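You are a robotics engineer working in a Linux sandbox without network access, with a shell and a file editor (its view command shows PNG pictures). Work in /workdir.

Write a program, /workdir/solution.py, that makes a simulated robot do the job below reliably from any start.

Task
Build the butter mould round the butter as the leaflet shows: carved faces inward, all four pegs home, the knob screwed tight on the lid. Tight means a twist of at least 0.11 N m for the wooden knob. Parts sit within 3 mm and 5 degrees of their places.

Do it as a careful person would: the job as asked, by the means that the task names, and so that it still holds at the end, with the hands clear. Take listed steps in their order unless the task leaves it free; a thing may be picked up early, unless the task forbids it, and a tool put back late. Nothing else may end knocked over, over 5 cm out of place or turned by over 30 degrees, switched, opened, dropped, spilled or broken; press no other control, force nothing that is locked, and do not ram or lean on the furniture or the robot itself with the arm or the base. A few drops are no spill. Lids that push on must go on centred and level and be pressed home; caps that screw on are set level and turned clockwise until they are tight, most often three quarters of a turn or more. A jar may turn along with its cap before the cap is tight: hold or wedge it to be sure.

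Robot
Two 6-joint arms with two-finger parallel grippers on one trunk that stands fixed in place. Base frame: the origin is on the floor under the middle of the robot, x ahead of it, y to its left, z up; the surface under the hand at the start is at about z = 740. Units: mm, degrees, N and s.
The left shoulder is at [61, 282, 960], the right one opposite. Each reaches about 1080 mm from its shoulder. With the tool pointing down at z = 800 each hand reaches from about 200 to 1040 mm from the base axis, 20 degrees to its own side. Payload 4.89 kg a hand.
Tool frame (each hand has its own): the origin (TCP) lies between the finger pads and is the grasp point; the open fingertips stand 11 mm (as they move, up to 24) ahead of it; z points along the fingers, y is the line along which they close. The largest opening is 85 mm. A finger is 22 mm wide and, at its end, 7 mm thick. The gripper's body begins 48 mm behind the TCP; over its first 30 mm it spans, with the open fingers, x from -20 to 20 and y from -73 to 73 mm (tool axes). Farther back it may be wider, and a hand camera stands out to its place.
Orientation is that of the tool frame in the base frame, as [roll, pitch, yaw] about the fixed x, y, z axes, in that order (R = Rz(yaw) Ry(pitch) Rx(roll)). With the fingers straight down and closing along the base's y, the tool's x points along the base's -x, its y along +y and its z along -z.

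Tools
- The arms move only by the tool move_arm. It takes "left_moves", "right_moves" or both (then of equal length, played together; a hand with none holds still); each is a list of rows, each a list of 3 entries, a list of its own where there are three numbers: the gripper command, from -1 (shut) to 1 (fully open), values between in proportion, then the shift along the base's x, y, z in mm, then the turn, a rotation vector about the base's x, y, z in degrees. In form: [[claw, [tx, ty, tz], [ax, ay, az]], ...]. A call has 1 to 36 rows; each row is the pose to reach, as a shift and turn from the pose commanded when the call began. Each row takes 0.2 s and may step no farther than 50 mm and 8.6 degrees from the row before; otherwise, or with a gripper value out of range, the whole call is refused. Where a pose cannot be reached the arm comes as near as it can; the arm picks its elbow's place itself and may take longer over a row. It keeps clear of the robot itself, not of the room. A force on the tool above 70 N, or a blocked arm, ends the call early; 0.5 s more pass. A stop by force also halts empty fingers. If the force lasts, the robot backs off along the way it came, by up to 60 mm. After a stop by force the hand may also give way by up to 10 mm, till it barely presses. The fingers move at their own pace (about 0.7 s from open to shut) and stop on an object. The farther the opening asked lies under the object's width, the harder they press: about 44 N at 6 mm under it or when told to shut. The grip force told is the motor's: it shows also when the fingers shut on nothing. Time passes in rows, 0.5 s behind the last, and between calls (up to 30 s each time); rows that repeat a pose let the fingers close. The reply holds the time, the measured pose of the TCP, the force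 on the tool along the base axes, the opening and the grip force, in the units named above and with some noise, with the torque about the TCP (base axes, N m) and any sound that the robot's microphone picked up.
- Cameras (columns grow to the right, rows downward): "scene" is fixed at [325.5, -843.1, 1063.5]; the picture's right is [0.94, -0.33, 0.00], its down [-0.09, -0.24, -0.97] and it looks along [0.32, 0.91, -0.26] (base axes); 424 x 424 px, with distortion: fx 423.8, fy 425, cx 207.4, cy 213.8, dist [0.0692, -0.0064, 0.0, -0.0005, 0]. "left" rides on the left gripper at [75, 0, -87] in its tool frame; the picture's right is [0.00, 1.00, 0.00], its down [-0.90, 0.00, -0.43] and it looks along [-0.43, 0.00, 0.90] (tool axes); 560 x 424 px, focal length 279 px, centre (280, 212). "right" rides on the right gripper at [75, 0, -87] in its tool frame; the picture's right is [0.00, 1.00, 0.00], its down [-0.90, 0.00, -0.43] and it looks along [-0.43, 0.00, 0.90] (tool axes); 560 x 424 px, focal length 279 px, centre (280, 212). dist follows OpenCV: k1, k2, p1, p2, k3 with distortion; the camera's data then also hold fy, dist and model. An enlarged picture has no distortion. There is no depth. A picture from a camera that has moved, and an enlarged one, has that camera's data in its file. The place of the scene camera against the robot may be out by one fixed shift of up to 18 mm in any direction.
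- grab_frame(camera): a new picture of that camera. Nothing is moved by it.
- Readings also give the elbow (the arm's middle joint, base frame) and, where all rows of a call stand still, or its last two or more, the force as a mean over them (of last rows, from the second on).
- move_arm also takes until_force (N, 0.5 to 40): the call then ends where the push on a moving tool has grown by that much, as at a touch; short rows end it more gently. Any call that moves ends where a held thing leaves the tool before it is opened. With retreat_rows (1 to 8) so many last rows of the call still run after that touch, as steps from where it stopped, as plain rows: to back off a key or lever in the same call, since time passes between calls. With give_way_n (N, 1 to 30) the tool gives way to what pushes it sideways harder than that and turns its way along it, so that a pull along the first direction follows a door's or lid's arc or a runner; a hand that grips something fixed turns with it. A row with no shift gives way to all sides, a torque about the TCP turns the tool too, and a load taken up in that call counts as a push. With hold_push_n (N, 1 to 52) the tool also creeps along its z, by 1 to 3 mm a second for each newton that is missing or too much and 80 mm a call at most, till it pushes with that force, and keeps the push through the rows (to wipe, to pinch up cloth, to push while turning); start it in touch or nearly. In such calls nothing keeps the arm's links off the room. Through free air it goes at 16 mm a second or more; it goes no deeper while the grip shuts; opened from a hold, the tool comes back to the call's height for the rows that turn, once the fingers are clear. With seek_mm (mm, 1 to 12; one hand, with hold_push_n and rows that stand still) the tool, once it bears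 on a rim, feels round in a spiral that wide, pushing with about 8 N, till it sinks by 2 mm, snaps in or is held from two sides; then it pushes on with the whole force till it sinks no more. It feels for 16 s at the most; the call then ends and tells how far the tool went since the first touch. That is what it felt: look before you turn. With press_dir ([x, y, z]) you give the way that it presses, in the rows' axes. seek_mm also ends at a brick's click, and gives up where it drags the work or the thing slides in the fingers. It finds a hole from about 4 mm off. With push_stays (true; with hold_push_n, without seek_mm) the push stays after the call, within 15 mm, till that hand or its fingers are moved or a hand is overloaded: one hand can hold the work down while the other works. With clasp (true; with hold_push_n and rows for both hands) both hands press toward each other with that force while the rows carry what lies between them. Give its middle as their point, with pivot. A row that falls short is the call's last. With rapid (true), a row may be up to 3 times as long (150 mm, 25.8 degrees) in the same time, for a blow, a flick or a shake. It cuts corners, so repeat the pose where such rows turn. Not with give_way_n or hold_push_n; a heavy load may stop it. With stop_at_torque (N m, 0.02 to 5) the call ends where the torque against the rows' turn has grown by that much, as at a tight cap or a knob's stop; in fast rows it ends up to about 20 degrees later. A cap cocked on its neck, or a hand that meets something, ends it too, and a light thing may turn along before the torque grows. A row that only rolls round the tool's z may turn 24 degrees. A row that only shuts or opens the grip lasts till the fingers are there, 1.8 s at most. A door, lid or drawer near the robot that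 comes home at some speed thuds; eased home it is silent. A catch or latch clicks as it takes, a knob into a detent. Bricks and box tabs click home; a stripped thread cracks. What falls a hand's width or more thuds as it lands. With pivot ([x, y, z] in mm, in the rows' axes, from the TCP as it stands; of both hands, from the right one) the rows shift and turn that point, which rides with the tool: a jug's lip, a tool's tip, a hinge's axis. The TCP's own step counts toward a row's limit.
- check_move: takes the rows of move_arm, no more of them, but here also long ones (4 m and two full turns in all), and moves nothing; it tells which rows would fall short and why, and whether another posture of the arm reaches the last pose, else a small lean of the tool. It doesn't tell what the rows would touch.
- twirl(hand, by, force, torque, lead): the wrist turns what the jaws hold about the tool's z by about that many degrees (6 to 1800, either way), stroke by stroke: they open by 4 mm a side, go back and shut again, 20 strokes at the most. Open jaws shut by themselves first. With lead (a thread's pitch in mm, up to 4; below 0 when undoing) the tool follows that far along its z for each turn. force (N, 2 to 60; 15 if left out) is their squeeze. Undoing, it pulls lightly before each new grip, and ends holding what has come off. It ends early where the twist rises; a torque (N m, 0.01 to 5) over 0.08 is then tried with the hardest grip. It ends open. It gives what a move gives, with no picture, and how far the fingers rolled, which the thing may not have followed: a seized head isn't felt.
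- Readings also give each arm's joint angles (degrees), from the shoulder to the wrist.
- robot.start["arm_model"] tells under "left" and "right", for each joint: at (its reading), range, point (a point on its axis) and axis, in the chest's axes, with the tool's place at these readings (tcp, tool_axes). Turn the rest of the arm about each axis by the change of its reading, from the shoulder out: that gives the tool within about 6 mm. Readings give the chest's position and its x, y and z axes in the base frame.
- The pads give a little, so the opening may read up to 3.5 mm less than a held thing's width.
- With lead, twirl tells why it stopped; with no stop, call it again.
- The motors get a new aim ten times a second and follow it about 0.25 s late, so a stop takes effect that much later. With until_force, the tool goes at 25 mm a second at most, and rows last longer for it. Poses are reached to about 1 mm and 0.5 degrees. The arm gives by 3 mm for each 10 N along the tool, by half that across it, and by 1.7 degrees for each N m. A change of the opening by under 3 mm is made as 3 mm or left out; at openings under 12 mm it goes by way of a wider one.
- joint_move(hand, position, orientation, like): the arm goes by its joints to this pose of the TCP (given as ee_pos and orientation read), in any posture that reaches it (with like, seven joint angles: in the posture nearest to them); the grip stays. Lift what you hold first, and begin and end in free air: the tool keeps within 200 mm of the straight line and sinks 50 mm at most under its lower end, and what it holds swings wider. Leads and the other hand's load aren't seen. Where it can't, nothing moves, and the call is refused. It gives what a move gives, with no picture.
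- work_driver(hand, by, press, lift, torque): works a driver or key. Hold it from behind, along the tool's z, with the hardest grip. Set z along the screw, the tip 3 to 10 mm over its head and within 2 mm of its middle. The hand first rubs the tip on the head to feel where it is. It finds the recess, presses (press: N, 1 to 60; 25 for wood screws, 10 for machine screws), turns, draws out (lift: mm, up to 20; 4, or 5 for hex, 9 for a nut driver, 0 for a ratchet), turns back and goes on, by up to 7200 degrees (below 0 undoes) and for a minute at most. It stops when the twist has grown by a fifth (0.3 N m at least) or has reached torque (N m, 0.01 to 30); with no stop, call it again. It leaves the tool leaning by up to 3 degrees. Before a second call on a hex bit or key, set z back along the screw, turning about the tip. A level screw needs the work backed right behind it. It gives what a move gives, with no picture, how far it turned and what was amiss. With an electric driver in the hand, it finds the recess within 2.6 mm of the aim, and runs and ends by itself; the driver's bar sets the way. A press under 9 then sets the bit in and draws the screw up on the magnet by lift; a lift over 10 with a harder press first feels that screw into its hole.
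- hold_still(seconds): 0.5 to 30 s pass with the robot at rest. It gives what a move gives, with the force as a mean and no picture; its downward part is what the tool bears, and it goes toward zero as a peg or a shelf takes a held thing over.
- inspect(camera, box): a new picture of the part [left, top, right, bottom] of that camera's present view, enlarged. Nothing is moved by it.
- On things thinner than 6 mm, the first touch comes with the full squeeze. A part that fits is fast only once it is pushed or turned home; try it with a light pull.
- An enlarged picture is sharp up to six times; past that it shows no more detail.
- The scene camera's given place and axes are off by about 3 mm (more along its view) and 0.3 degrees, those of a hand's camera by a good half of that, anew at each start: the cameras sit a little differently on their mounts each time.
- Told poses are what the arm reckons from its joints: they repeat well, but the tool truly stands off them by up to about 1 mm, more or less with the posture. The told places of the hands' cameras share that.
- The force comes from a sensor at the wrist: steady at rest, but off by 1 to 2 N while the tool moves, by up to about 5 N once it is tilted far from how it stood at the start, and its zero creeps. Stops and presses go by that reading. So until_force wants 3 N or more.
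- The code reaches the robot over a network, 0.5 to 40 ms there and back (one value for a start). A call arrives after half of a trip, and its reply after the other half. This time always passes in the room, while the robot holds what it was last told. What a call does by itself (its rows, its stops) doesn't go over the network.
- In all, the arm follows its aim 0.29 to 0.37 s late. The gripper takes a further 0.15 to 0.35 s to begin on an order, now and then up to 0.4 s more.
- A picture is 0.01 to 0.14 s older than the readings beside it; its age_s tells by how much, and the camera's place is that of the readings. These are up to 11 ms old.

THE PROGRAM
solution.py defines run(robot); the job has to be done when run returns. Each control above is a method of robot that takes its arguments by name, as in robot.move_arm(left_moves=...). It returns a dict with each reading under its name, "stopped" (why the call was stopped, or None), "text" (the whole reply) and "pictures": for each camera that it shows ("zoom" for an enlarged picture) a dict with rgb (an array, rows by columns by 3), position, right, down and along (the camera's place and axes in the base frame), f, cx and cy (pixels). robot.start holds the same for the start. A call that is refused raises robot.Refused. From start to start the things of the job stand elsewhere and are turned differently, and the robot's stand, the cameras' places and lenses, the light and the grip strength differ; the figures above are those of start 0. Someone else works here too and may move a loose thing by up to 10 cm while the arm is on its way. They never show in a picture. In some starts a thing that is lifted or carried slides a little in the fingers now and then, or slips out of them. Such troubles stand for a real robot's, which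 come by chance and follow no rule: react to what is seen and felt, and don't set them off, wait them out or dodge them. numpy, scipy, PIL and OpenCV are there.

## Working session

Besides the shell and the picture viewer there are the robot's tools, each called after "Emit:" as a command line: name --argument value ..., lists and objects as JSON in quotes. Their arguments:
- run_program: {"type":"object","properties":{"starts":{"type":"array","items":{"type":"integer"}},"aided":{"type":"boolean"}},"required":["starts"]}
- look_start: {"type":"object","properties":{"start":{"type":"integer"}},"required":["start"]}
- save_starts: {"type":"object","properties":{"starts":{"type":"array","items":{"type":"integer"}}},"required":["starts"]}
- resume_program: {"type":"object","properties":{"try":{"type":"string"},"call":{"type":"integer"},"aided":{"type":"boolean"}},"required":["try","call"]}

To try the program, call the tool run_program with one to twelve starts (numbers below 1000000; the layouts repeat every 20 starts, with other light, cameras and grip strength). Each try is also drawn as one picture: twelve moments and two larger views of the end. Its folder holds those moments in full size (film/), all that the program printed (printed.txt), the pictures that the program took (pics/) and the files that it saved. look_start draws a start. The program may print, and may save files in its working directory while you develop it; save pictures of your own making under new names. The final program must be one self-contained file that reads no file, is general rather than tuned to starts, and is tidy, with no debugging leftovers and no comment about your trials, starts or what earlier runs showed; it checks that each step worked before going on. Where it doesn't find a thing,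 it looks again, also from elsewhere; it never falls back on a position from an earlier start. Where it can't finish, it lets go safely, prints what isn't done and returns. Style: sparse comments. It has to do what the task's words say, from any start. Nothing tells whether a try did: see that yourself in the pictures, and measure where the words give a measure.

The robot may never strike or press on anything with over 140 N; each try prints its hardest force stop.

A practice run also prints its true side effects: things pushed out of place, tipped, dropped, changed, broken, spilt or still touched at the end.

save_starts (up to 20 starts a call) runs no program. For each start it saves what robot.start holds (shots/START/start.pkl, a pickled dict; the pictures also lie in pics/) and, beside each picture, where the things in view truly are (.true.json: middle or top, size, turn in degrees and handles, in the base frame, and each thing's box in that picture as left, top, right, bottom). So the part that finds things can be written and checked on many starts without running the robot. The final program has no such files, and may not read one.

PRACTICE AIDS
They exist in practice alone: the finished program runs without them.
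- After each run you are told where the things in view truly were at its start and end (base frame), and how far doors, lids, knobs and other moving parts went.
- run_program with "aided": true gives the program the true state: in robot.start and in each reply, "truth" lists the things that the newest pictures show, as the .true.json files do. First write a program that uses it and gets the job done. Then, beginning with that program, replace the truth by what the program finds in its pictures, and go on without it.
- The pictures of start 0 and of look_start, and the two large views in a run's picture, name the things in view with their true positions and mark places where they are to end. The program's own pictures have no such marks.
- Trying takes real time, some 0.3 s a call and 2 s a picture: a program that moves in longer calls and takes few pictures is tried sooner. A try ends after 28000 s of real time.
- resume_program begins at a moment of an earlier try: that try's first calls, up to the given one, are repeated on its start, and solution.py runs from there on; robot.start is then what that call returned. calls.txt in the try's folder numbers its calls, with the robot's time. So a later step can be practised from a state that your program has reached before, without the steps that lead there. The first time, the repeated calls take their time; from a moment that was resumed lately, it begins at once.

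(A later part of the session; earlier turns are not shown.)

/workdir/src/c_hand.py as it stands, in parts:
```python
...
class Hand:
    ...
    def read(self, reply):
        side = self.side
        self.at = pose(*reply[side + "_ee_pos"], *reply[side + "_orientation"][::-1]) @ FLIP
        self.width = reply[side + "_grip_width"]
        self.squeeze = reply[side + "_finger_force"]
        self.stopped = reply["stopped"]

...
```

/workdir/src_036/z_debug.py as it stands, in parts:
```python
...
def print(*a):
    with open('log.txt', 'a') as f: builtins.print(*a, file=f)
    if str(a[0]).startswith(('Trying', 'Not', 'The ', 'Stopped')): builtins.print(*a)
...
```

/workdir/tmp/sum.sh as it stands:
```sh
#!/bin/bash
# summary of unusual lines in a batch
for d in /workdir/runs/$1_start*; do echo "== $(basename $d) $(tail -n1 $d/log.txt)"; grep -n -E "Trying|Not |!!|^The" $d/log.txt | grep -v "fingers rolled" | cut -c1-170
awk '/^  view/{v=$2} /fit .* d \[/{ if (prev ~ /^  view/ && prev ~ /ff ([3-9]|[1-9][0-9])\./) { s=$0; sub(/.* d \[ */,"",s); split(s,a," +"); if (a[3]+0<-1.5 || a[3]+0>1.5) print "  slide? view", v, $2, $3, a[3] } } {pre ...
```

Emit:
run_program --starts '[100,101,102,103,104,105,106,107,108,109,110,111]'

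```text
start 100: the program ran to its end; ended at 836 s after 370 calls; force stops 0; side effects: none; picture: runs/037_start100/film.png
truly, at the start (base frame, mm): marble bed middle [653.0, 62.0, 756.0], turned 68.0 degrees; end board middle [535.0, -211.0, 785.0], turned -21.0 degrees; carved side middle [724.0, 331.0, 785.0], turned -99.0 degrees; end board middle [587.0, -232.0, 785.0], turned -21.0 degrees; carved side middle [780.0, 322.0, 785.0], turned -99.0 degrees; locking peg middle [713.0, -171.0, 785.0], turned -91.0 degrees; locking peg middle [712.0, -219.0, 785.0], turned -91.0 degrees; locking peg middle [711.0, -267.0, 785.0], turned -91.0 degrees; locking peg middle [710.0, -315.0, 785.0], turned -91.0 degrees; cold butter middle [537.0, 343.0, 771.0], turned -115.0 degrees; mould lid middle [452.0, -344.0, 757.0], turned -17.0 degrees; wooden knob middle [843.0, -272.0, 759.0], turned -132.0 degrees; short draining stand middle [561.0, -221.0, 750.0], turned -111.0 degrees; peg block middle [712.0, -243.0, 760.0], turned -91.0 degrees; long draining stand middle [752.0, 326.0, 750.0], turned -99.0 degrees; blue dish middle [537.0, 343.0, 746.0], turned -115.0 degrees
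truly, at the end (base frame, mm): marble bed middle [653.0, 62.0, 756.0], turned 68.0 degrees; end board middle [678.0, 125.0, 800.0], turned -113.0 degrees; carved side middle [619.0, 76.0, 800.0], turned 68.0 degrees; end board middle [626.0, -1.0, 800.0], turned -113.0 degrees; carved side middle [685.0, 48.0, 800.0], turned -112.0 degrees; locking peg middle [632.0, 145.0, 819.0], turned -113.0 degrees; locking peg middle [725.0, 106.0, 819.0], turned -113.0 degrees; locking peg middle [673.0, -20.0, 819.0], turned 67.0 degrees; locking peg middle [580.0, 19.0, 819.0], turned 67.0 degrees; cold butter middle [654.0, 61.0, 800.0], turned -113.0 degrees; mould lid middle [652.0, 63.0, 844.0], turned 67.0 degrees; wooden knob middle [652.0, 63.0, 869.0], turned -92.0 degrees; blue dish middle [537.0, 343.0, 746.0], turned -115.0 degrees
The mould is built.

start 101: the program ran to its end; ended at 800 s after 367 calls; force stops 0; side effects: none; picture: runs/037_start101/film.png
truly, at the start (base frame, mm): marble bed middle [517.0, 21.0, 756.0], turned -31.0 degrees; end board middle [442.0, -235.0, 785.0], turned -26.0 degrees; carved side middle [622.0, 318.0, 785.0], turned -103.0 degrees; end board middle [493.0, -259.0, 785.0], turned -26.0 degrees; carved side middle [676.0, 305.0, 785.0], turned -103.0 degrees; locking peg middle [669.0, -195.0, 785.0], turned -98.0 degrees; locking peg middle [663.0, -243.0, 785.0], turned -98.0 degrees; locking peg middle [657.0, -290.0, 785.0], turned -98.0 degrees; locking peg middle [650.0, -338.0, 785.0], turned -98.0 degrees; cold butter middle [440.0, 276.0, 771.0], turned -107.0 degrees; mould lid middle [523.0, -446.0, 757.0], turned 9.0 degrees; wooden knob middle [745.0, -230.0, 759.0], turned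 72.0 degrees; short draining stand middle [467.0, -247.0, 750.0], turned -116.0 degrees; blue dish middle [440.0, 276.0, 746.0], turned -107.0 degrees; peg block middle [660.0, -266.0, 760.0], turned -98.0 degrees; long draining stand middle [649.0, 311.0, 750.0], turned -103.0 degrees
truly, at the end (base frame, mm): marble bed middle [517.0, 21.0, 756.0], turned -31.0 degrees; end board middle [459.0, 57.0, 800.0], turned -32.0 degrees; carved side middle [497.0, -9.0, 800.0], turned 149.0 degrees; end board middle [575.0, -13.0, 800.0], turned -32.0 degrees; carved side middle [536.0, 52.0, 800.0], turned -31.0 degrees; locking peg middle [432.0, 14.0, 819.0], turned 148.0 degrees; locking peg middle [486.0, 100.0, 819.0], turned 148.0 degrees; locking peg middle [548.0, -57.0, 819.0], turned -32.0 degrees; locking peg middle [602.0, 30.0, 819.0], turned 148.0 degrees; cold butter middle [518.0, 21.0, 800.0], turned 149.0 degrees; mould lid middle [516.0, 22.0, 844.0], turned -32.0 degrees; wooden knob middle [516.0, 22.0, 869.0], turned 100.0 degrees; blue dish middle [440.0, 276.0, 746.0], turned -107.0 degrees; short draining stand middle [467.0, -247.0, 750.0], turned -116.0 degrees; long draining stand middle [649.0, 311.0, 750.0], turned -103.0 degrees
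The mould is built.

start 102: the program ran to its end; ended at 875 s after 383 calls; force stops 0; side effects: none; picture: runs/037_start102/film.png
truly, at the start (base frame, mm): marble bed middle [726.0, 20.0, 756.0], turned 172.0 degrees; end board middle [614.0, -246.0, 785.0], turned -23.0 degrees; carved side middle [718.0, 310.0, 785.0], turned -96.0 degrees; end board middle [666.0, -267.0, 785.0], turned -23.0 degrees; carved side middle [774.0, 304.0, 785.0], turned -96.0 degrees; locking peg middle [810.0, -136.0, 785.0], turned -90.0 degrees; locking peg middle [810.0, -184.0, 785.0], turned -90.0 degrees; locking peg middle [809.0, -232.0, 785.0], turned -90.0 degrees; locking peg middle [809.0, -280.0, 785.0], turned -90.0 degrees; cold butter middle [616.0, 227.0, 771.0], turned -96.0 degrees; mould lid middle [841.0, -431.0, 757.0], turned 90.0 degrees; wooden knob middle [663.0, -479.0, 759.0], turned 74.0 degrees; short draining stand middle [640.0, -256.0, 750.0], turned -113.0 degrees; peg block middle [810.0, -208.0, 760.0], turned -90.0 degrees; blue dish middle [616.0, 227.0, 746.0], turned -96.0 degrees; long draining stand middle [746.0, 307.0, 750.0], turned -96.0 degrees
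truly, at the end (base frame, mm): marble bed middle [726.0, 20.0, 756.0], turned 172.0 degrees; end board middle [794.0, 9.0, 800.0], turned -8.0 degrees; carved side middle [721.0, -17.0, 800.0], turned 172.0 degrees; end board middle [659.0, 28.0, 800.0], turned -8.0 degrees; carved side middle [732.0, 55.0, 800.0], turned -8.0 degrees; locking peg middle [652.0, -22.0, 819.0], turned 172.0 degrees; locking peg middle [786.0, -41.0, 819.0], turned 172.0 degrees; locking peg middle [801.0, 60.0, 819.0], turned 171.0 degrees; locking peg middle [667.0, 79.0, 819.0], turned -8.0 degrees; mould lid middle [726.0, 20.0, 844.0], turned 172.0 degrees; wooden knob middle [726.0, 20.0, 869.0], turned 125.0 degrees
Not in place: peg +1 -1

start 103: the program ran to its end; ended at 788 s after 364 calls; force stops 0; side effects: none; picture: runs/037_start103/film.png
truly, at the start (base frame, mm): marble bed middle [602.0, -17.0, 756.0], turned 11.0 degrees; end board middle [638.0, -227.0, 785.0], turned -17.0 degrees; carved side middle [694.0, 296.0, 785.0], turned -79.0 degrees; end board middle [691.0, -243.0, 785.0], turned -17.0 degrees; carved side middle [749.0, 307.0, 785.0], turned -79.0 degrees; locking peg middle [766.0, -179.0, 785.0], turned -90.0 degrees; locking peg middle [766.0, -227.0, 785.0], turned -90.0 degrees; locking peg middle [765.0, -275.0, 785.0], turned -90.0 degrees; locking peg middle [765.0, -323.0, 785.0], turned -90.0 degrees; cold butter middle [561.0, 194.0, 771.0], turned -88.0 degrees; mould lid middle [542.0, -242.0, 757.0], turned 71.0 degrees; wooden knob middle [566.0, -412.0, 759.0], turned -86.0 degrees; short draining stand middle [665.0, -235.0, 750.0], turned -107.0 degrees; peg block middle [766.0, -251.0, 760.0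], turned -90.0 degrees; blue dish middle [561.0, 194.0, 746.0], turned -88.0 degrees; long draining stand middle [722.0, 302.0, 750.0], turned -79.0 degrees
truly, at the end (base frame, mm): marble bed middle [602.0, -17.0, 756.0], turned 11.0 degrees; end board middle [669.0, -3.0, 800.0], turned 11.0 degrees; carved side middle [596.0, 19.0, 800.0], turned 11.0 degrees; end board middle [535.0, -30.0, 800.0], turned 11.0 degrees; carved side middle [609.0, -52.0, 800.0], turned -169.0 degrees; locking peg middle [526.0, 20.0, 819.0], turned -169.0 degrees; locking peg middle [659.0, 47.0, 819.0], turned -169.0 degrees; locking peg middle [545.0, -80.0, 819.0], turned 11.0 degrees; locking peg middle [678.0, -53.0, 819.0], turned -169.0 degrees; cold butter middle [602.0, -18.0, 800.0], turned 11.0 degrees; mould lid middle [602.0, -17.0, 844.0], turned 11.0 degrees; wooden knob middle [602.0, -17.0, 869.0], turned -75.0 degrees
The mould is built.

start 104: the program ran to its end; ended at 857 s after 372 calls; force stops 0; side effects: none; picture: runs/037_start104/film.png
truly, at the start (base frame, mm): marble bed middle [553.0, 5.0, 756.0], turned -29.0 degrees; end board middle [442.0, -236.0, 785.0], turned 0.0 degrees; carved side middle [598.0, 272.0, 785.0], turned -110.0 degrees; end board middle [498.0, -236.0, 785.0], turned 0.0 degrees; carved side middle [651.0, 254.0, 785.0], turned -110.0 degrees; locking peg middle [706.0, -183.0, 785.0], turned -88.0 degrees; locking peg middle [707.0, -231.0, 785.0], turned -88.0 degrees; locking peg middle [708.0, -279.0, 785.0], turned -88.0 degrees; locking peg middle [710.0, -327.0, 785.0], turned -88.0 degrees; cold butter middle [409.0, 250.0, 771.0], turned -78.0 degrees; mould lid middle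 [551.0, -387.0, 757.0], turned -11.0 degrees; wooden knob middle [757.0, -484.0, 759.0], turned 177.0 degrees; peg block middle [708.0, -255.0, 760.0], turned -88.0 degrees; short draining stand middle [470.0, -236.0, 750.0], turned -90.0 degrees; leaflet middle [869.0, -77.0, 873.0], turned -96.0 degrees; long draining stand middle [625.0, 263.0, 750.0], turned -110.0 degrees
truly, at the end (base frame, mm): marble bed middle [553.0, 5.0, 756.0], turned -29.0 degrees; end board middle [494.0, 38.0, 800.0], turned -29.0 degrees; carved side middle [536.0, -26.0, 800.0], turned 151.0 degrees; end board middle [613.0, -27.0, 800.0], turned -29.0 degrees; carved side middle [571.0, 37.0, 800.0], turned -29.0 degrees; locking peg middle [469.0, -6.0, 819.0], turned 151.0 degrees; locking peg middle [588.0, -72.0, 819.0], turned 151.0 degrees; locking peg middle [637.0, 17.0, 819.0], turned -29.0 degrees; locking peg middle [518.0, 82.0, 819.0], turned -29.0 degrees; cold butter middle [553.0, 5.0, 800.0], turned -29.0 degrees; mould lid middle [553.0, 5.0, 844.0], turned -29.0 degrees; wooden knob middle [553.0, 5.0, 869.0], turned -123.0 degrees; blue dish middle [409.0, 250.0, 746.0], turned -78.0 degrees; short draining stand middle [470.0, -236.0, 750.0], turned -90.0 degrees
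The mould is built.

start 105: the program ran to its end; ended at 942 s after 418 calls; force stops 0; side effects: none; picture: runs/037_start105/film.png
truly, at the start (base frame, mm): marble bed middle [707.0, 112.0, 756.0], turned -12.0 degrees; end board middle [532.0, -132.0, 785.0], turned -12.0 degrees; carved side middle [728.0, 417.0, 785.0], turned -86.0 degrees; end board middle [587.0, -143.0, 785.0], turned -12.0 degrees; carved side middle [784.0, 421.0, 785.0], turned -86.0 degrees; locking peg middle [788.0, -85.0, 785.0], turned -96.0 degrees; locking peg middle [782.0, -133.0, 785.0], turned -96.0 degrees; locking peg middle [777.0, -180.0, 785.0], turned -96.0 degrees; locking peg middle [772.0, -228.0, 785.0], turned -96.0 degrees; cold butter middle [628.0, 381.0, 771.0], turned -88.0 degrees; mould lid middle [681.0, -313.0, 757.0], turned 0.0 degrees; wooden knob middle [553.0, -255.0, 759.0], turned -122.0 degrees; short draining stand middle [559.0, -137.0, 750.0], turned -102.0 degrees; peg block middle [780.0, -156.0, 760.0], turned -96.0 degrees; blue dish middle [628.0, 381.0, 746.0], turned -88.0 degrees; long draining stand middle [756.0, 419.0, 750.0], turned -86.0 degrees
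truly, at the end (base frame, mm): marble bed middle [707.0, 112.0, 756.0], turned -12.0 degrees; end board middle [774.0, 97.0, 800.0], turned -12.0 degrees; carved side middle [716.0, 146.0, 800.0], turned -12.0 degrees; end board middle [641.0, 125.0, 800.0], turned -12.0 degrees; carved side middle [700.0, 76.0, 800.0], turned 168.0 degrees; locking peg middle [630.0, 76.0, 819.0], turned 168.0 degrees; locking peg middle [652.0, 175.0, 819.0], turned 168.0 degrees; locking peg middle [785.0, 147.0, 819.0], turned 168.0 degrees; locking peg middle [763.0, 48.0, 819.0], turned 167.0 degrees; cold butter middle [707.0, 112.0, 800.0], turned 168.0 degrees; mould lid middle [708.0, 111.0, 844.0], turned -12.0 degrees; wooden knob middle [708.0, 111.0, 869.0], turned -109.0 degrees; blue dish middle [628.0, 381.0, 746.0], turned -88.0 degrees
Trying again: the end board slipped out of the fingers
The mould is built.

start 106: the program ran to its end; ended at 822 s after 369 calls; force stops 0; side effects: none; picture: runs/037_start106/film.png
truly, at the start (base frame, mm): marble bed middle [580.0, 10.0, 756.0], turned -26.0 degrees; end board middle [531.0, -275.0, 785.0], turned 25.0 degrees; carved side middle [655.0, 279.0, 785.0], turned -97.0 degrees; end board middle [581.0, -251.0, 785.0], turned 25.0 degrees; carved side middle [711.0, 272.0, 785.0], turned -97.0 degrees; locking peg middle [667.0, -194.0, 785.0], turned -87.0 degrees; locking peg middle [669.0, -242.0, 785.0], turned -87.0 degrees; locking peg middle [672.0, -290.0, 785.0], turned -87.0 degrees; locking peg middle [674.0, -338.0, 785.0], turned -87.0 degrees; cold butter middle [486.0, 251.0, 771.0], turned -121.0 degrees; mould lid middle [860.0, -371.0, 757.0], turned -38.0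 degrees; wooden knob middle [596.0, -490.0, 759.0], turned 48.0 degrees; peg block middle [670.0, -266.0, 760.0], turned -87.0 degrees; long draining stand middle [683.0, 275.0, 750.0], turned -97.0 degrees; short draining stand middle [556.0, -263.0, 750.0], turned -65.0 degrees; blue dish middle [486.0, 251.0, 746.0], turned -121.0 degrees
truly, at the end (base frame, mm): marble bed middle [580.0, 10.0, 756.0], turned -26.0 degrees; end board middle [519.0, 39.0, 800.0], turned 154.0 degrees; carved side middle [564.0, -22.0, 800.0], turned 154.0 degrees; end board middle [642.0, -19.0, 800.0], turned 154.0 degrees; carved side middle [596.0, 42.0, 800.0], turned -26.0 degrees; locking peg middle [619.0, -65.0, 819.0], turned 154.0 degrees; locking peg middle [664.0, 26.0, 819.0], turned 155.0 degrees; locking peg middle [497.0, -6.0, 819.0], turned -26.0 degrees; locking peg middle [542.0, 85.0, 819.0], turned -26.0 degrees; cold butter middle [581.0, 8.0, 800.0], turned 155.0 degrees; mould lid middle [580.0, 9.0, 844.0], turned -25.0 degrees; wooden knob middle [580.0, 9.0, 869.0], turned 113.0 degrees; blue dish middle [486.0, 251.0, 746.0], turned -121.0 degrees; short draining stand middle [556.0, -263.0, 750.0], turned -65.0 degrees
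The mould is built.

start 107: the program ran to its end; ended at 869 s after 400 calls; force stops 0; side effects: none; picture: runs/037_start107/film.png
truly, at the start (base frame, mm): marble bed middle [528.0, -32.0, 756.0], turned -174.0 degrees; end board middle [488.0, -270.0, 785.0], turned -13.0 degrees; carved side middle [661.0, 199.0, 785.0], turned -88.0 degrees; end board middle [543.0, -282.0, 785.0], turned -13.0 degrees; carved side middle [717.0, 200.0, 785.0], turned -88.0 degrees; locking peg middle [633.0, -283.0, 785.0], turned -80.0 degrees; locking peg middle [642.0, -331.0, 785.0], turned -80.0 degrees; locking peg middle [650.0, -378.0, 785.0], turned -80.0 degrees; locking peg middle [659.0, -425.0, 785.0], turned -80.0 degrees; cold butter middle [558.0, 223.0, 771.0], turned -90.0 degrees; mould lid middle [778.0, -528.0, 757.0], turned -44.0 degrees; wooden knob middle [806.0, -207.0, 759.0], turned -54.0 degrees; blue dish middle [558.0, 223.0, 746.0], turned -90.0 degrees; long draining stand middle [689.0, 200.0, 750.0], turned -88.0 degrees; peg block middle [646.0, -354.0, 760.0], turned -80.0 degrees; short draining stand middle [516.0, -276.0, 750.0], turned -103.0 degrees
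truly, at the end (base frame, mm): marble bed middle [528.0, -32.0, 756.0], turned -174.0 degrees; end board middle [461.0, -38.0, 800.0], turned 5.0 degrees; carved side middle [525.0, 5.0, 800.0], turned 6.0 degrees; end board middle [596.0, -24.0, 800.0], turned 5.0 degrees; carved side middle [531.0, -67.0, 800.0], turned -174.0 degrees; locking peg middle [591.0, 26.0, 819.0], turned 5.0 degrees; locking peg middle [465.0, -88.0, 819.0], turned 5.0 degrees; locking peg middle [600.0, -75.0, 819.0], turned 5.0 degrees; locking peg middle [456.0, 13.0, 819.0], turned 5.0 degrees; cold butter middle [527.0, -31.0, 800.0], turned 5.0 degrees; mould lid middle [528.0, -31.0, 844.0], turned 5.0 degrees; wooden knob middle [528.0, -31.0, 869.0], turned -19.0 degrees; short draining stand middle [516.0, -276.0, 750.0], turned -103.0 degrees; peg block middle [646.0, -354.0, 760.0], turned -80.0 degrees
Trying again: the fingers did not get round the lid
The mould is built.

start 108: the program ran to its end; ended at 792 s after 365 calls; force stops 0; side effects: none; picture: runs/037_start108/film.png
truly, at the start (base frame, mm): marble bed middle [481.0, 9.0, 756.0], turned -37.0 degrees; end board middle [535.0, -260.0, 785.0], turned -2.0 degrees; carved side middle [644.0, 306.0, 785.0], turned -100.0 degrees; end board middle [591.0, -262.0, 785.0], turned -2.0 degrees; carved side middle [699.0, 297.0, 785.0], turned -100.0 degrees; locking peg middle [682.0, -212.0, 785.0], turned -90.0 degrees; locking peg middle [682.0, -260.0, 785.0], turned -90.0 degrees; locking peg middle [682.0, -308.0, 785.0], turned -90.0 degrees; locking peg middle [682.0, -356.0, 785.0], turned -90.0 degrees; cold butter middle [512.0, 298.0, 771.0], turned -95.0 degrees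; mould lid middle [394.0, -277.0, 757.0], turned -24.0 degrees; wooden knob middle [799.0, -264.0, 759.0], turned -79.0 degrees; short draining stand middle [563.0, -261.0, 750.0], turned -92.0 degrees; peg block middle [682.0, -284.0, 760.0], turned -90.0 degrees; blue dish middle [512.0, 298.0, 746.0], turned -95.0 degrees; long draining stand middle [671.0, 301.0, 750.0], turned -100.0 degrees
truly, at the end (base frame, mm): marble bed middle [481.0, 9.0, 756.0], turned -37.0 degrees; end board middle [426.0, 49.0, 800.0], turned -37.0 degrees; carved side middle [458.0, -20.0, 800.0], turned 143.0 degrees; end board middle [535.0, -32.0, 800.0], turned -37.0 degrees; carved side middle [503.0, 37.0, 800.0], turned -37.0 degrees; locking peg middle [396.0, 9.0, 819.0], turned 143.0 degrees; locking peg middle [565.0, 8.0, 819.0], turned 142.0 degrees; locking peg middle [457.0, 90.0, 819.0], turned -37.0 degrees; locking peg middle [503.0, -73.0, 819.0], turned 143.0 degrees; cold butter middle [482.0, 9.0, 800.0], turned 143.0 degrees; mould lid middle [481.0, 9.0, 844.0], turned -37.0 degrees; wooden knob middle [481.0, 9.0, 869.0], turned -55.0 degrees; blue dish middle [512.0, 298.0, 746.0], turned -95.0 degrees; short draining stand middle [563.0, -261.0, 750.0], turned -92.0 degrees
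The mould is built.

start 109: the program ran to its end; ended at 805 s after 367 calls; force stops 0; side effects: none; picture: runs/037_start109/film.png
truly, at the start (base frame, mm): marble bed middle [434.0, 10.0, 756.0], turned 44.0 degrees; end board middle [503.0, -271.0, 785.0], turned 16.0 degrees; carved side middle [613.0, 315.0, 785.0], turned -88.0 degrees; end board middle [557.0, -255.0, 785.0], turned 16.0 degrees; carved side middle [669.0, 317.0, 785.0], turned -88.0 degrees; locking peg middle [641.0, -140.0, 785.0], turned -77.0 degrees; locking peg middle [652.0, -187.0, 785.0], turned -77.0 degrees; locking peg middle [663.0, -234.0, 785.0], turned -77.0 degrees; locking peg middle [674.0, -280.0, 785.0], turned -77.0 degrees; cold butter middle [488.0, 280.0, 771.0], turned -104.0 degrees; mould lid middle [634.0, -463.0, 757.0], turned -122.0 degrees; wooden knob middle [850.0, -396.0, 759.0], turned -132.0 degrees; peg block middle [658.0, -210.0, 760.0], turned -77.0 degrees; short draining stand middle [530.0, -263.0, 750.0], turned -74.0 degrees; long draining stand middle [641.0, 316.0, 750.0], turned -88.0 degrees; blue dish middle [488.0, 280.0, 746.0], turned -104.0 degrees
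truly, at the end (base frame, mm): marble bed middle [434.0, 10.0, 756.0], turned 44.0 degrees; end board middle [482.0, 57.0, 800.0], turned 44.0 degrees; carved side middle [409.0, 36.0, 800.0], turned 44.0 degrees; end board middle [384.0, -37.0, 800.0], turned 44.0 degrees; carved side middle [458.0, -17.0, 800.0], turned -136.0 degrees; locking peg middle [448.0, 94.0, 819.0], turned 43.0 degrees; locking peg middle [517.0, 20.0, 819.0], turned 44.0 degrees; locking peg middle [419.0, -74.0, 819.0], turned 43.0 degrees; locking peg middle [350.0, -1.0, 819.0], turned 43.0 degrees; cold butter middle [434.0, 9.0, 800.0], turned -136.0 degrees; mould lid middle [434.0, 10.0, 844.0], turned -136.0 degrees; wooden knob middle [434.0, 10.0, 869.0], turned -89.0 degrees; blue dish middle [488.0, 280.0, 746.0], turned -104.0 degrees; short draining stand middle [530.0, -263.0, 750.0], turned -74.0 degrees; long draining stand middle [641.0, 316.0, 750.0], turned -88.0 degrees
The mould is built.

start 110: the program ran to its end; ended at 823 s after 367 calls; force stops 0; side effects: none; picture: runs/037_start110/film.png
truly, at the start (base frame, mm): marble bed middle [544.0, -91.0, 756.0], turned -168.0 degrees; end board middle [487.0, -337.0, 785.0], turned -13.0 degrees; carved side middle [654.0, 197.0, 785.0], turned -77.0 degrees; end board middle [542.0, -350.0, 785.0], turned -13.0 degrees; carved side middle [708.0, 209.0, 785.0], turned -77.0 degrees; locking peg middle [668.0, -248.0, 785.0], turned -96.0 degrees; locking peg middle [663.0, -296.0, 785.0], turned -96.0 degrees; locking peg middle [659.0, -344.0, 785.0], turned -96.0 degrees; locking peg middle [654.0, -392.0, 785.0], turned -96.0 degrees; cold butter middle [448.0, 159.0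, 771.0], turned -56.0 degrees; mould lid middle [623.0, -533.0, 757.0], turned 136.0 degrees; wooden knob middle [782.0, -300.0, 759.0], turned 59.0 degrees; short draining stand middle [514.0, -344.0, 750.0], turned -103.0 degrees; blue dish middle [448.0, 159.0, 746.0], turned -56.0 degrees; long draining stand middle [681.0, 203.0, 750.0], turned -77.0 degrees; peg block middle [661.0, -320.0, 760.0], turned -96.0 degrees
truly, at the end (base frame, mm): marble bed middle [544.0, -91.0, 756.0], turned -168.0 degrees; end board middle [478.0, -106.0, 800.0], turned 12.0 degrees; carved side middle [537.0, -57.0, 800.0], turned 12.0 degrees; end board middle [611.0, -77.0, 800.0], turned 12.0 degrees; carved side middle [552.0, -127.0, 800.0], turned -168.0 degrees; locking peg middle [488.0, -156.0, 819.0], turned -167.0 degrees; locking peg middle [599.0, -28.0, 819.0], turned -168.0 degrees; locking peg middle [466.0, -57.0, 819.0], turned -168.0 degrees; locking peg middle [621.0, -127.0, 819.0], turned 12.0 degrees; cold butter middle [544.0, -90.0, 800.0], turned 12.0 degrees; mould lid middle [544.0, -91.0, 844.0], turned -168.0 degrees; wooden knob middle [544.0, -91.0, 869.0], turned 72.0 degrees; short draining stand middle [514.0, -344.0, 750.0], turned -103.0 degrees; peg block middle [661.0, -320.0, 760.0], turned -96.0 degrees
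The mould is built.

start 111: the program ran to its end; ended at 840 s after 376 calls; force stops 0; side effects: none; picture: runs/037_start111/film.png
truly, at the start (base frame, mm): marble bed middle [656.0, -71.0, 756.0], turned 90.0 degrees; end board middle [553.0, -298.0, 785.0], turned 31.0 degrees; carved side middle [693.0, 249.0, 785.0], turned -57.0 degrees; end board middle [601.0, -269.0, 785.0], turned 31.0 degrees; carved side middle [740.0, 279.0, 785.0], turned -57.0 degrees; locking peg middle [714.0, -252.0, 785.0], turned -95.0 degrees; locking peg middle [710.0, -300.0, 785.0], turned -95.0 degrees; locking peg middle [706.0, -348.0, 785.0], turned -95.0 degrees; locking peg middle [702.0, -396.0, 785.0], turned -95.0 degrees; cold butter middle [522.0, 226.0, 771.0], turned -128.0 degrees; mould lid middle [529.0, -464.0, 757.0], turned 77.0 degrees; wooden knob middle [824.0, -271.0, 759.0], turned -59.0 degrees; long draining stand middle [717.0, 264.0, 750.0], turned -57.0 degrees; blue dish middle [522.0, 226.0, 746.0], turned -128.0 degrees; short draining stand middle [577.0, -284.0, 750.0], turned -59.0 degrees; leaflet middle [930.0, 2.0, 873.0], turned -89.0 degrees
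truly, at the end (base frame, mm): marble bed middle [656.0, -71.0, 756.0], turned 90.0 degrees; end board middle [656.0, -140.0, 800.0], turned 90.0 degrees; carved side middle [620.0, -71.0, 800.0], turned 90.0 degrees; end board middle [656.0, -4.0, 800.0], turned 90.0 degrees; carved side middle [692.0, -72.0, 800.0], turned -90.0 degrees; locking peg middle [706.0, -4.0, 819.0], turned -90.0 degrees; locking peg middle [706.0, -140.0, 819.0], turned -90.0 degrees; locking peg middle [605.0, -139.0, 819.0], turned 90.0 degrees; locking peg middle [605.0, -3.0, 819.0], turned 90.0 degrees; cold butter middle [656.0, -71.0, 800.0], turned 90.0 degrees; mould lid middle [656.0, -72.0, 844.0], turned -90.0 degrees; wooden knob middle [656.0, -72.0, 869.0], turned -29.0 degrees; short draining stand middle [577.0, -284.0, 750.0], turned -59.0 degrees; blue dish middle [522.0, 226.0, 746.0], turned -128.0 degrees
The mould is built.
```

```bash
cd /workdir; tmp/sum.sh 037 | cut -c1-200; tail -42 runs/037_start102/log.txt | cut -c1-420; grep -n -B12 -A30 "did not get round" runs/037_start107/log.txt | cut -c1-200
```

```text
== 037_start100 real 3654
425:The mould is built.
  slide? view 19 BUTTER 0.43/76 -11.
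  slide? view 30 SIDE 0.65/31 7.3
  slide? view 46 PEG 0.61/75 -3.3
== 037_start101 real 3693
263:    !! call 256 t 428.8 move_arm ['the right tool went since the first touch: [1.5, -0.3, -23.8]', 'stopped in row 3 (right hand): it sank and bears again, or is held
424:The mould is built.
  slide? view 19 BUTTER 0.37/52 4.7
  slide? view 24 SIDE 0.67/34 1.7
== 037_start102 real 3873
451:Not in place: peg +1 -1
  slide? view 19 BUTTER 0.53/59 -4.7
  slide? view 24 SIDE 0.54/40 -3.1
  slide? view 30 SIDE 0.47/43 -6.
== 037_start103 real 3510
422:The mould is built.
  slide? view 19 BUTTER 0.62/74 -5.
  slide? view 24 SIDE 0.45/43 -7.1
  slide? view 30 SIDE 0.63/41 -1.8
== 037_start104 real 3936
292:    !! call 279 t 502.5 move_arm ['the right tool went since the first touch: [1.1, -0.7, -2.6]'] 85.1 11.3
428:The mould is built.
  slide? view 19 BUTTER 0.49/58 -1.9
  slide? view 24 SIDE 0.56/41 -3.7
  slide? view 56 KNOB 0.85/56 -4.5
== 037_start105 real 4177
32:    !! call 32 t 58.5 move_arm ['stopped in row 3 (right hand): the held thing left the tool; the commanded pose is now the measured one'] 85.2 0.0
33:Trying again: the end board slipped out of the fingers
482:The mould is built.
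  slide? view 28 BUTTER 0.61/60 -3.1
  slide? view 33 SIDE 0.76/38 -2.
  slide? view 41 SIDE 0.51/36 3.9
  slide? view 50 PEG 0.65/72 1.9
== 037_start106 real 3940
426:The mould is built.
  slide? view 19 BUTTER 0.33/65 -1.7
  slide? view 24 SIDE 0.62/42 -3.
  slide? view 30 SIDE 0.47/37 1.9
  slide? view 39 PEG 0.71/76 2.1
== 037_start107 real 4063
322:Trying again: the fingers did not get round the lid
458:The mould is built.
  slide? view 19 BUTTER 0.60/61 -6.6
  slide? view 30 SIDE 0.59/28 10.9
== 037_start108 real 3600
261:    !! call 254 t 425.5 move_arm ['the right tool went since the first touch: [-0.3, -2.1, -24.0]', 'stopped in row 3 (right hand): it sank and bears again, or is hel
421:The mould is built.
  slide? view 19 BUTTER 0.43/57 -2.4
  slide? view 24 SIDE 0.64/42 -3.9
  slide? view 30 SIDE 0.67/31 6.7
  slide? view 42 PEG 0.69/77 1.9
== 037_start109 real 3892
425:The mould is built.
  slide? view 19 BUTTER 0.54/62 -1.8
  slide? view 24 SIDE 0.44/45 -7.8
  slide? view 30 SIDE 0.63/29 9.8
== 037_start110 real 3862
424:The mould is built.
  slide? view 19 BUTTER 0.49/78 -3.8
  slide? view 24 SIDE 0.59/42 -2.5
== 037_start111 real 3666
433:The mould is built.
  slide? view 19 BUTTER 0.60/77 -4.9
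  slide? view 24 SIDE 0.66/31 5.7
    fit KNOB   0.91/47 d [-0.1  0.   0.   0.   0.  -0. ] 
    end +1 [68.3 -1.6 -1.2] end -1 [-69.2  -0.6  -0.8] butter [-0.8 -0.3  0.2] side +1 [ 0.2 35.9 -0. ] side -1 [ -1.3 -37.9 179.1] peg -1 -1 [-69.2 -51.4   0.7] peg -1 +1 [-68.1  50.9  -1.3] peg +1 -1 [ 67.1 -53.7  -0.2] peg +1 +1 [68.9 49.4 -0.4] lid [ 0.   0.2 -0.4] knob [0.4 0.2 0.6]
> push_side right -1 t=831 call 363 real 3691
> review left t=838 call 365 real 3716
  view 61 t=843 call 368 left at [727.1  20.5 955.5  -7.8   0.1] w 85.2 ff 0.0 f 279
    fit BED    0.94/123 d [-0.9  0.5  0.   0.   0.  -0.2] 
    fit END    0.68/57 d [-0.3 -0.2  0.   0.   0.   0.2] 
    fit END    0.87/79 d [ 0.4 -0.2  0.   0.   0.  -0.1] 
    fit BUTTER 0.00/0 d [0. 0. 0. 0. 0. 0.] 
    fit BUTTER 0.00/0 d [0. 0. 0. 0. 0. 0.] 
    fit SIDE   0.85/62 d [-0.1 -0.3  0.   0.   0.   0. ] 
    fit SIDE   0.83/79 d [-0.   0.2  0.   0.   0.  -0.1] 
    fit PEG    0.87/48 d [ 0.4 -0.   0.   0.   0.  -0.4] 
    fit PEG    0.84/50 d [ 0.2 -0.4  0.   0.   0.   0.1] 
    fit PEG    0.97/34 d [-0.  -0.3  0.   0.   0.  -0.2] 
    fit PEG    0.95/33 d [ 0.1 -0.3  0.   0.   0.  -0. ] 
    fit LID    0.79/96 d [ 0.2 -0.4  0.   0.   0.   0.1] 
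    fit KNOB   0.88/47 d [ 0.1 -0.3  0.   0.   0.  -0. ] 
    end +1 [68.  -1.8 -1. ] end -1 [-68.8  -0.8  -0.9] butter [-0.8 -0.3  0.2] side +1 [ 0.1 35.5  0. ] side -1 [ -1.2 -38.1 179. ] peg -1 -1 [-68.7 -51.4   0.4] peg -1 +1 [-67.9  50.4  -1.2] peg +1 -1 [ 67.1 -54.   -0.4] peg +1 +1 [68.9 49.2 -0.4] lid [ 0.2 -0.2 -0.3] knob [ 0.5 -0.1  0.6]
    feel short 0.3  off [ 0.  -0.6  0.3] F [0.2, 0.0, 1.4] call 372
    feel short 4.1 STOP off [ 0.  -1.   4.1] F [0.0, -0.3, 2.5] call 373
    feel short 0.5  off [0.3 0.4 0.3] F [0.0, 0.1, 1.3] call 375
    feel short 1.0  off [ 0.4  1.  -0.2] F [1.6, 2.6, 1.3] call 376
> review left t=862 call 377 real 3824
  view 62 t=869 call 381 left at [728.   19.6 955.1  -8.1   0.3] w 85.2 ff 0.0 f 279
    fit BED    0.95/125 d [ 0.1 -0.1  0.   0.   0.  -0.1] 
    fit END    0.86/56 d [0.1 1.5 0.  0.  0.  0.1] 
    fit END    0.88/74 d [-0.2  1.2  0.   0.   0.   0.5] 
    fit BUTTER 0.00/0 d [ 0. -0.  0.  0.  0. -0.] 
    fit BUTTER 0.00/0 d [ 0. -0.  0.  0.  0. -0.] 
    fit SIDE   0.84/69 d [-0.1  1.1  0.   0.   0.  -0. ] 
    fit SIDE   0.84/61 d [ 0.1 -0.4  0.   0.   0.   0.1] 
    fit PEG    0.88/49 d [-0.   1.1 -0.   0.   0.   0.2] 
    fit PEG    0.88/49 d [-0.7  1.1  0.   0.   0.   0.5] 
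    fit PEG    0.69/55 d [ 0.4 -1.6  0.   0.   0.   0.2] 
    fit PEG    0.95/34 d [-0.9  2.   0.   0.   0.   0.2] 
    fit LID    0.82/97 d [0.  0.2 0.  0.  0.  0.3] 
    fit KNOB   0.90/46 d [-0.   0.1  0.   0.   0.  -0. ] 
    end +1 [68.1 -0.3 -0.9] end -1 [-68.9   0.3  -0.4] butter [-0.8 -0.3  0.2] side +1 [ 0.1 36.6 -0. ] side -1 [  -1.3  -35.6 -179.9] peg -1 -1 [-68.8 -50.4   0.5] peg -1 +1 [-68.5  51.5  -0.7] peg +1 -1 [ 67.5 -55.7  -0.1] peg +1 +1 [68.  51.1 -0.2] lid [0.2 0.  0. ] knob [ 0.5 -0.   0.6]
> leave left t=869 call 381 real 3851
Not in place: peg +1 -1
real 3873
310-> add_lid right t=474 call 288 real 2018
311-  view 50 t=479 call 291 right at [ 499.3 -280.1 1080.1    0.1    0.2] w 85.3 ff 0.2 f 279
312-    detect LID 0.63/127@634,-319 0.54/153@664,-396 0.51/116@522,-288
313-> choose right t=479 call 291 real 2035
314-    plan 2 right [ 634.6 -319.3  740.    99.2    0. ] direct True grip 1 w 54 lean 0 tilt 0
315-    feel short 0.7  off [0.3 0.1 0.7] F [-0.2, -0.7, -1.1] call 293
316-  view 51 t=491 call 295 right at [ 634.9 -319.2  824.8  -80.5    0.2] w 70.3 ff 0.1 f 481
317-    fit LID    0.64/110 d [ 5.8 -0.9  0.   0.   0.   0.9] 
318-    feel short -0.3  off [-0.1 -0.2 -0.3] F [0.0, -0.6, -0.7] call 296
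319-    feel short -0.7  off [ 0.2 -0.3 -0.7] F [0.4, -0.6, -0.8] call 298
320-    grip 0.0 -> w 48.1 ff 37.3
321-    grip 70.0 -> w 70.3 ff 0.0
322:Trying again: the fingers did not get round the lid
323-> add_lid right t=501 call 301 real 2111
324-> survey right t=501 call 301 real 2111
325-  view 52 t=505 call 304 right at [ 685.9 -272.1 1029.4 -137.5    0.2] w 85.3 ff 0.2 f 279
326-  view 53 t=508 call 306 right at [ 587.4 -267.5 1030.3  -47.4    0.4] w 85.3 ff 0.0 f 279
327-  view 54 t=512 call 308 right at [ 583.  -367.2 1030.    42.5    0.2] w 85.3 ff 0.1 f 279
328-  view 55 t=515 call 310 right at [ 682.  -370.5 1029.7  132.8    0.1] w 85.3 ff 0.1 f 279
329-    search 0.60
330-    leads [ 640.8 -315.2  777.6   99.7  175. ] 
331-> choose right t=515 call 310 real 2177
332-    plan 1000 None [ 640.8 -315.2  777.6   99.7  175. ] direct False
333-  view 56 t=527 call 312 right at [ 499.9 -280.  1079.6    0.2    0.3] w 85.3 ff 0.1 f 279
334-    detect LID 0.62/127@634,-319 0.52/116@523,-288 0.52/153@665,-396
335-> choose right t=527 call 312 real 2218
336-    plan 3 right [ 634.8 -319.7  740.    99.1    0. ] direct True grip 0 w 54 lean 0 tilt 0
337-    feel short 0.0  off [0.6 0.1 0. ] F [-0.1, -0.8, -0.7] call 314
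338-  view 57 t=540 call 316 right at [ 635.3 -319.6  824.1   99.1    0.3] w 70.3 ff 0.1 f 481
339-    fit LID    0.48/109 d [ 6.9 -3.1  0.   0.   0.   0.9] 
340-  view 58 t=545 call 319 right at [ 634.6 -319.9 1039.7    0.3    0.4] w 85.3 ff 0.1 f 279
341-    detect LID 0.88/107@777,-526 0.65/81@521,-288 0.60/116@641,-314 0.52/139@655,-395 0.47/23@540,-36
342-> choose right t=545 call 319 real 2283
343-    plan 0 right [ 777.3 -526.9  740.   135.5    0. ] direct True grip 1 w 54 lean 0 tilt 0
344-    feel short -0.3  off [ 0.4  0.3 -0.3] F [0.0, -0.7, -0.9] call 321
345-  view 59 t=557 call 323 right at [ 777.6 -526.6  823.8  -44.1    0.3] w 70.3 ff 0.0 f 479
346-    fit LID    0.92/110 d [ 1.  -0.5  0.   0.   0.   0.1] 
347-    feel short -0.2  off [-0.2  0.  -0.2] F [0.1, -0.9, -1.0] call 324
348-    feel short 0.0  off [-0.1  0.   0. ] F [-0.1, -0.9, -1.0] call 326
349-    grip 0.0 -> w 54.0 ff 36.8
350-  view 60 t=571 call 332 right at [528.  -30.8 905.    6.    0.1] w 54.0 ff 37.7 f 279
351-    fit LID    0.74/110 d [-0.  -0.  -0.4 -0.   0.   0. ] 
352-    fit BED    0.88/101 d [0. 0. 0. 0. 0. 0.] 
```

View /workdir/runs/037_start102/film.png

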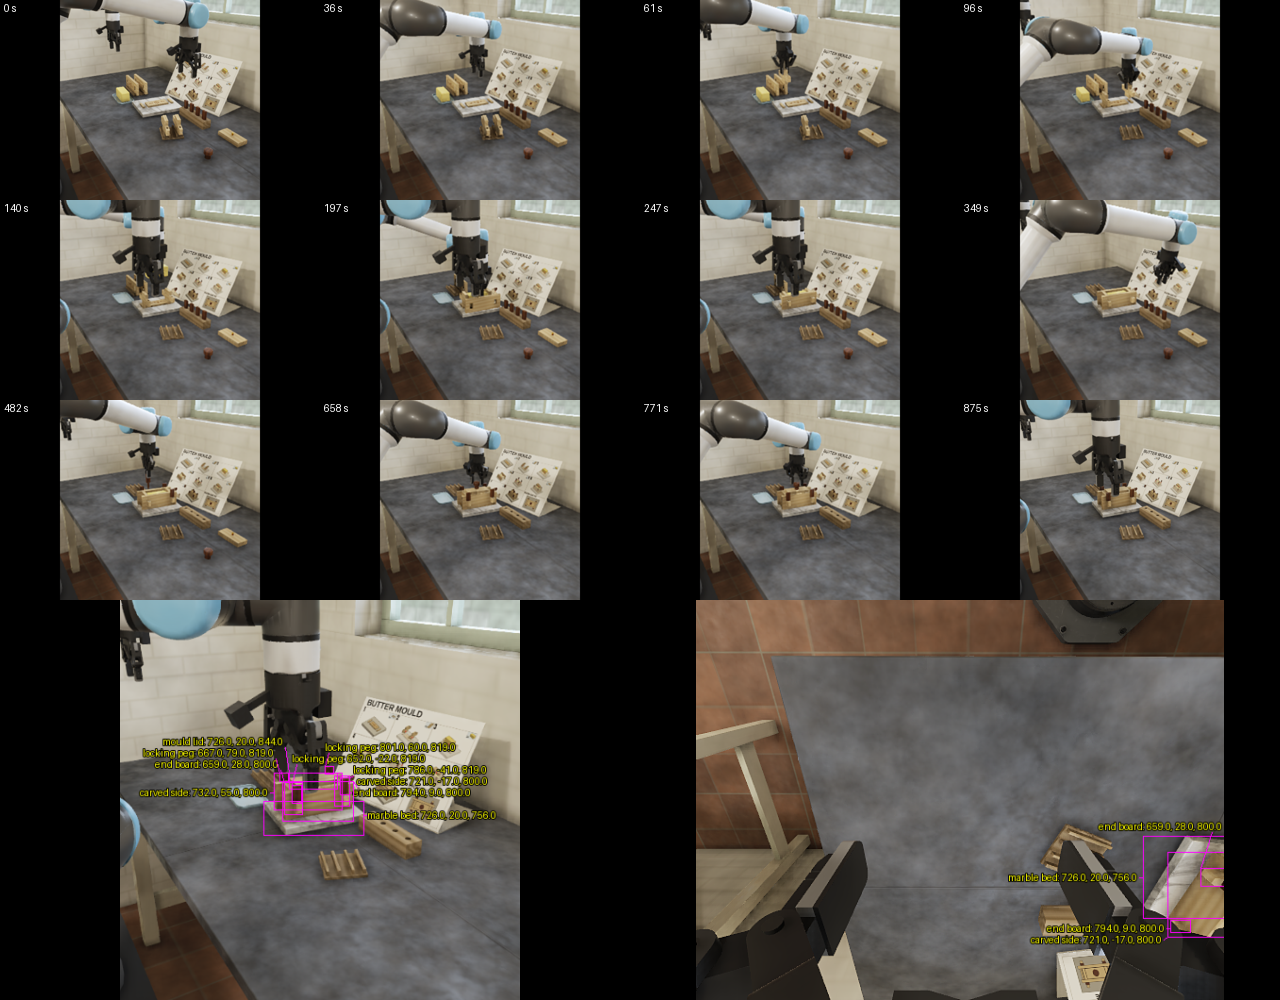

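```bash
cd /workdir; python3 - <<'EOF'
import glob,re,collections,numpy as np
far=collections.defaultdict(list); near=collections.defaultdict(list)
for f in sorted(glob.glob('runs/03[0-9]_start*/log.txt')+glob.glob('runs/02[5-9]_start*/log.txt')):
    L=open(f).read().split('\n')
    for i,l in enumerate(L):
        m=re.match(r'    detect (\w+) (.*)',l)
        if m and m[1]!='SLAB':
            far[m[1]].append(([float(x.split('/')[0]) for x in m[2].split()],f,i))
        if l.startswith('    plan') and ('left' in l or 'right' in l):
            sv=any('survey' in x for x in L[max(0,i-14):i]) or any('put down' in x for x in L[max(0,i-8):i])
            for k in L[i+1:i+5]:
                m=re.match(r'    fit (\w+) +([\d.]+)/(\d+)',k)
                if m: near[m[1],sv].append((float(m[2]),f[5:-8],i)); break
for k,v in far.items():
    print(k,len(v)); 
    h=np.histogram([s for ss,_,_ in v for s in ss],bins=np.arange(.4,1.01,.04))[0]; print('  ',dict(zip(np.arange(.4,1,.04).round(2).tolist(),h.tolist())))
for k,v in sorted(near.items()):
    v.sort(); print(k,len(v),'median',v[len(v)//2][0],v[:6])
EOF
```

```text
END 62
   {0.4: 20, 0.44: 15, 0.48: 10, 0.52: 6, 0.56: 3, 0.6: 1, 0.64: 1, 0.68: 0, 0.72: 2, 0.76: 5, 0.8: 31, 0.84: 38, 0.88: 20, 0.92: 7, 0.96: 1}
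BUTTER 50
   {0.4: 6, 0.44: 5, 0.48: 11, 0.52: 2, 0.56: 1, 0.6: 3, 0.64: 2, 0.68: 6, 0.72: 0, 0.76: 2, 0.8: 1, 0.84: 6, 0.88: 6, 0.92: 10, 0.96: 25}
SIDE 53
   {0.4: 3, 0.44: 3, 0.48: 8, 0.52: 4, 0.56: 0, 0.6: 0, 0.64: 6, 0.68: 6, 0.72: 16, 0.76: 21, 0.8: 25, 0.84: 18, 0.88: 5, 0.92: 0, 0.96: 0}
PEG 104
   {0.4: 26, 0.44: 21, 0.48: 7, 0.52: 6, 0.56: 18, 0.6: 18, 0.64: 53, 0.68: 38, 0.72: 36, 0.76: 12, 0.8: 0, 0.84: 1, 0.88: 2, 0.92: 1, 0.96: 0}
LID 41
   {0.4: 4, 0.44: 7, 0.48: 18, 0.52: 18, 0.56: 39, 0.6: 24, 0.64: 7, 0.68: 2, 0.72: 7, 0.76: 2, 0.8: 2, 0.84: 1, 0.88: 8, 0.92: 12, 0.96: 3}
KNOB 72
   {0.4: 18, 0.44: 12, 0.48: 9, 0.52: 6, 0.56: 4, 0.6: 0, 0.64: 0, 0.68: 1, 0.72: 2, 0.76: 7, 0.8: 8, 0.84: 10, 0.88: 3, 0.92: 0, 0.96: 0}
('BUTTER', False) 39 median 0.93 [(0.78, '037_start101', 65), (0.82, '035_start26', 186), (0.85, '036_start20', 66), (0.85, '037_start110', 65), (0.86, '037_start103', 65), (0.87, '035_start20', 66)]
('BUTTER', True) 3 median 0.94 [(0.94, '035_start26', 204), (0.94, '035_start27', 166), (0.97, '035_start28', 238)]
('END', False) 82 median 0.93 [(0.78, '033_start4', 26), (0.78, '036_start4', 27), (0.87, '035_start27', 127), (0.88, '035_start28', 146), (0.88, '036_start24', 27), (0.88, '036_start34', 45)]
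('END', True) 20 median 0.83 [(0.13, '035_start28', 77), (0.61, '035_start26', 135), (0.67, '035_start28', 63), (0.74, '035_start28', 130), (0.77, '035_start27', 111), (0.79, '035_start27', 70)]
('KNOB', False) 25 median 0.85 [(0.8, '037_start111', 354), (0.81, '035_start29', 167), (0.81, '037_start109', 346), (0.82, '033_start12', 372), (0.82, '037_start105', 387), (0.83, '035_start29', 29)]
('KNOB', True) 22 median 0.8 [(0.33, '033_start4', 539), (0.37, '033_start4', 748), (0.38, '033_start4', 674), (0.39, '033_start4', 607), (0.69, '035_start29', 46), (0.72, '035_start26', 250)]
('LID', False) 29 median 0.95 [(0.04, '036_start4', 365), (0.36, '035_start25', 504), (0.45, '035_start25', 498), (0.5, '037_start102', 312), (0.6, '035_start27', 189), (0.64, '037_start107', 313)]
('LID', True) 6 median 0.96 [(0.48, '037_start107', 335), (0.95, '035_start29', 201), (0.96, '035_start27', 212), (0.96, '035_start29', 184), (0.96, '036_start33', 389), (0.97, '035_start29', 112)]
('PEG', False) 103 median 0.77 [(0.22, '035_start23', 406), (0.22, '035_start25', 228), (0.23, '037_start105', 305), (0.25, '035_start23', 428), (0.27, '035_start25', 222), (0.51, '037_start107', 250)]
('PEG', True) 65 median 0.78 [(0.15, '036_start36', 342), (0.44, '035_start22', 634), (0.49, '035_start25', 343), (0.61, '035_start23', 316), (0.62, '035_start22', 245), (0.65, '035_start25', 246)]
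('SIDE', False) 110 median 0.95 [(0.54, '035_start18', 328), (0.83, '035_start18', 377), (0.83, '035_start18', 449), (0.84, '035_start21', 229), (0.85, '035_start18', 535), (0.85, '035_start19', 481)]
('SIDE', True) 169 median 0.93 [(0.51, '036_start20', 144), (0.75, '036_start30', 216), (0.78, '035_start20', 109), (0.79, '035_start18', 419), (0.8, '035_start18', 477), (0.8, '035_start18', 577)]
```

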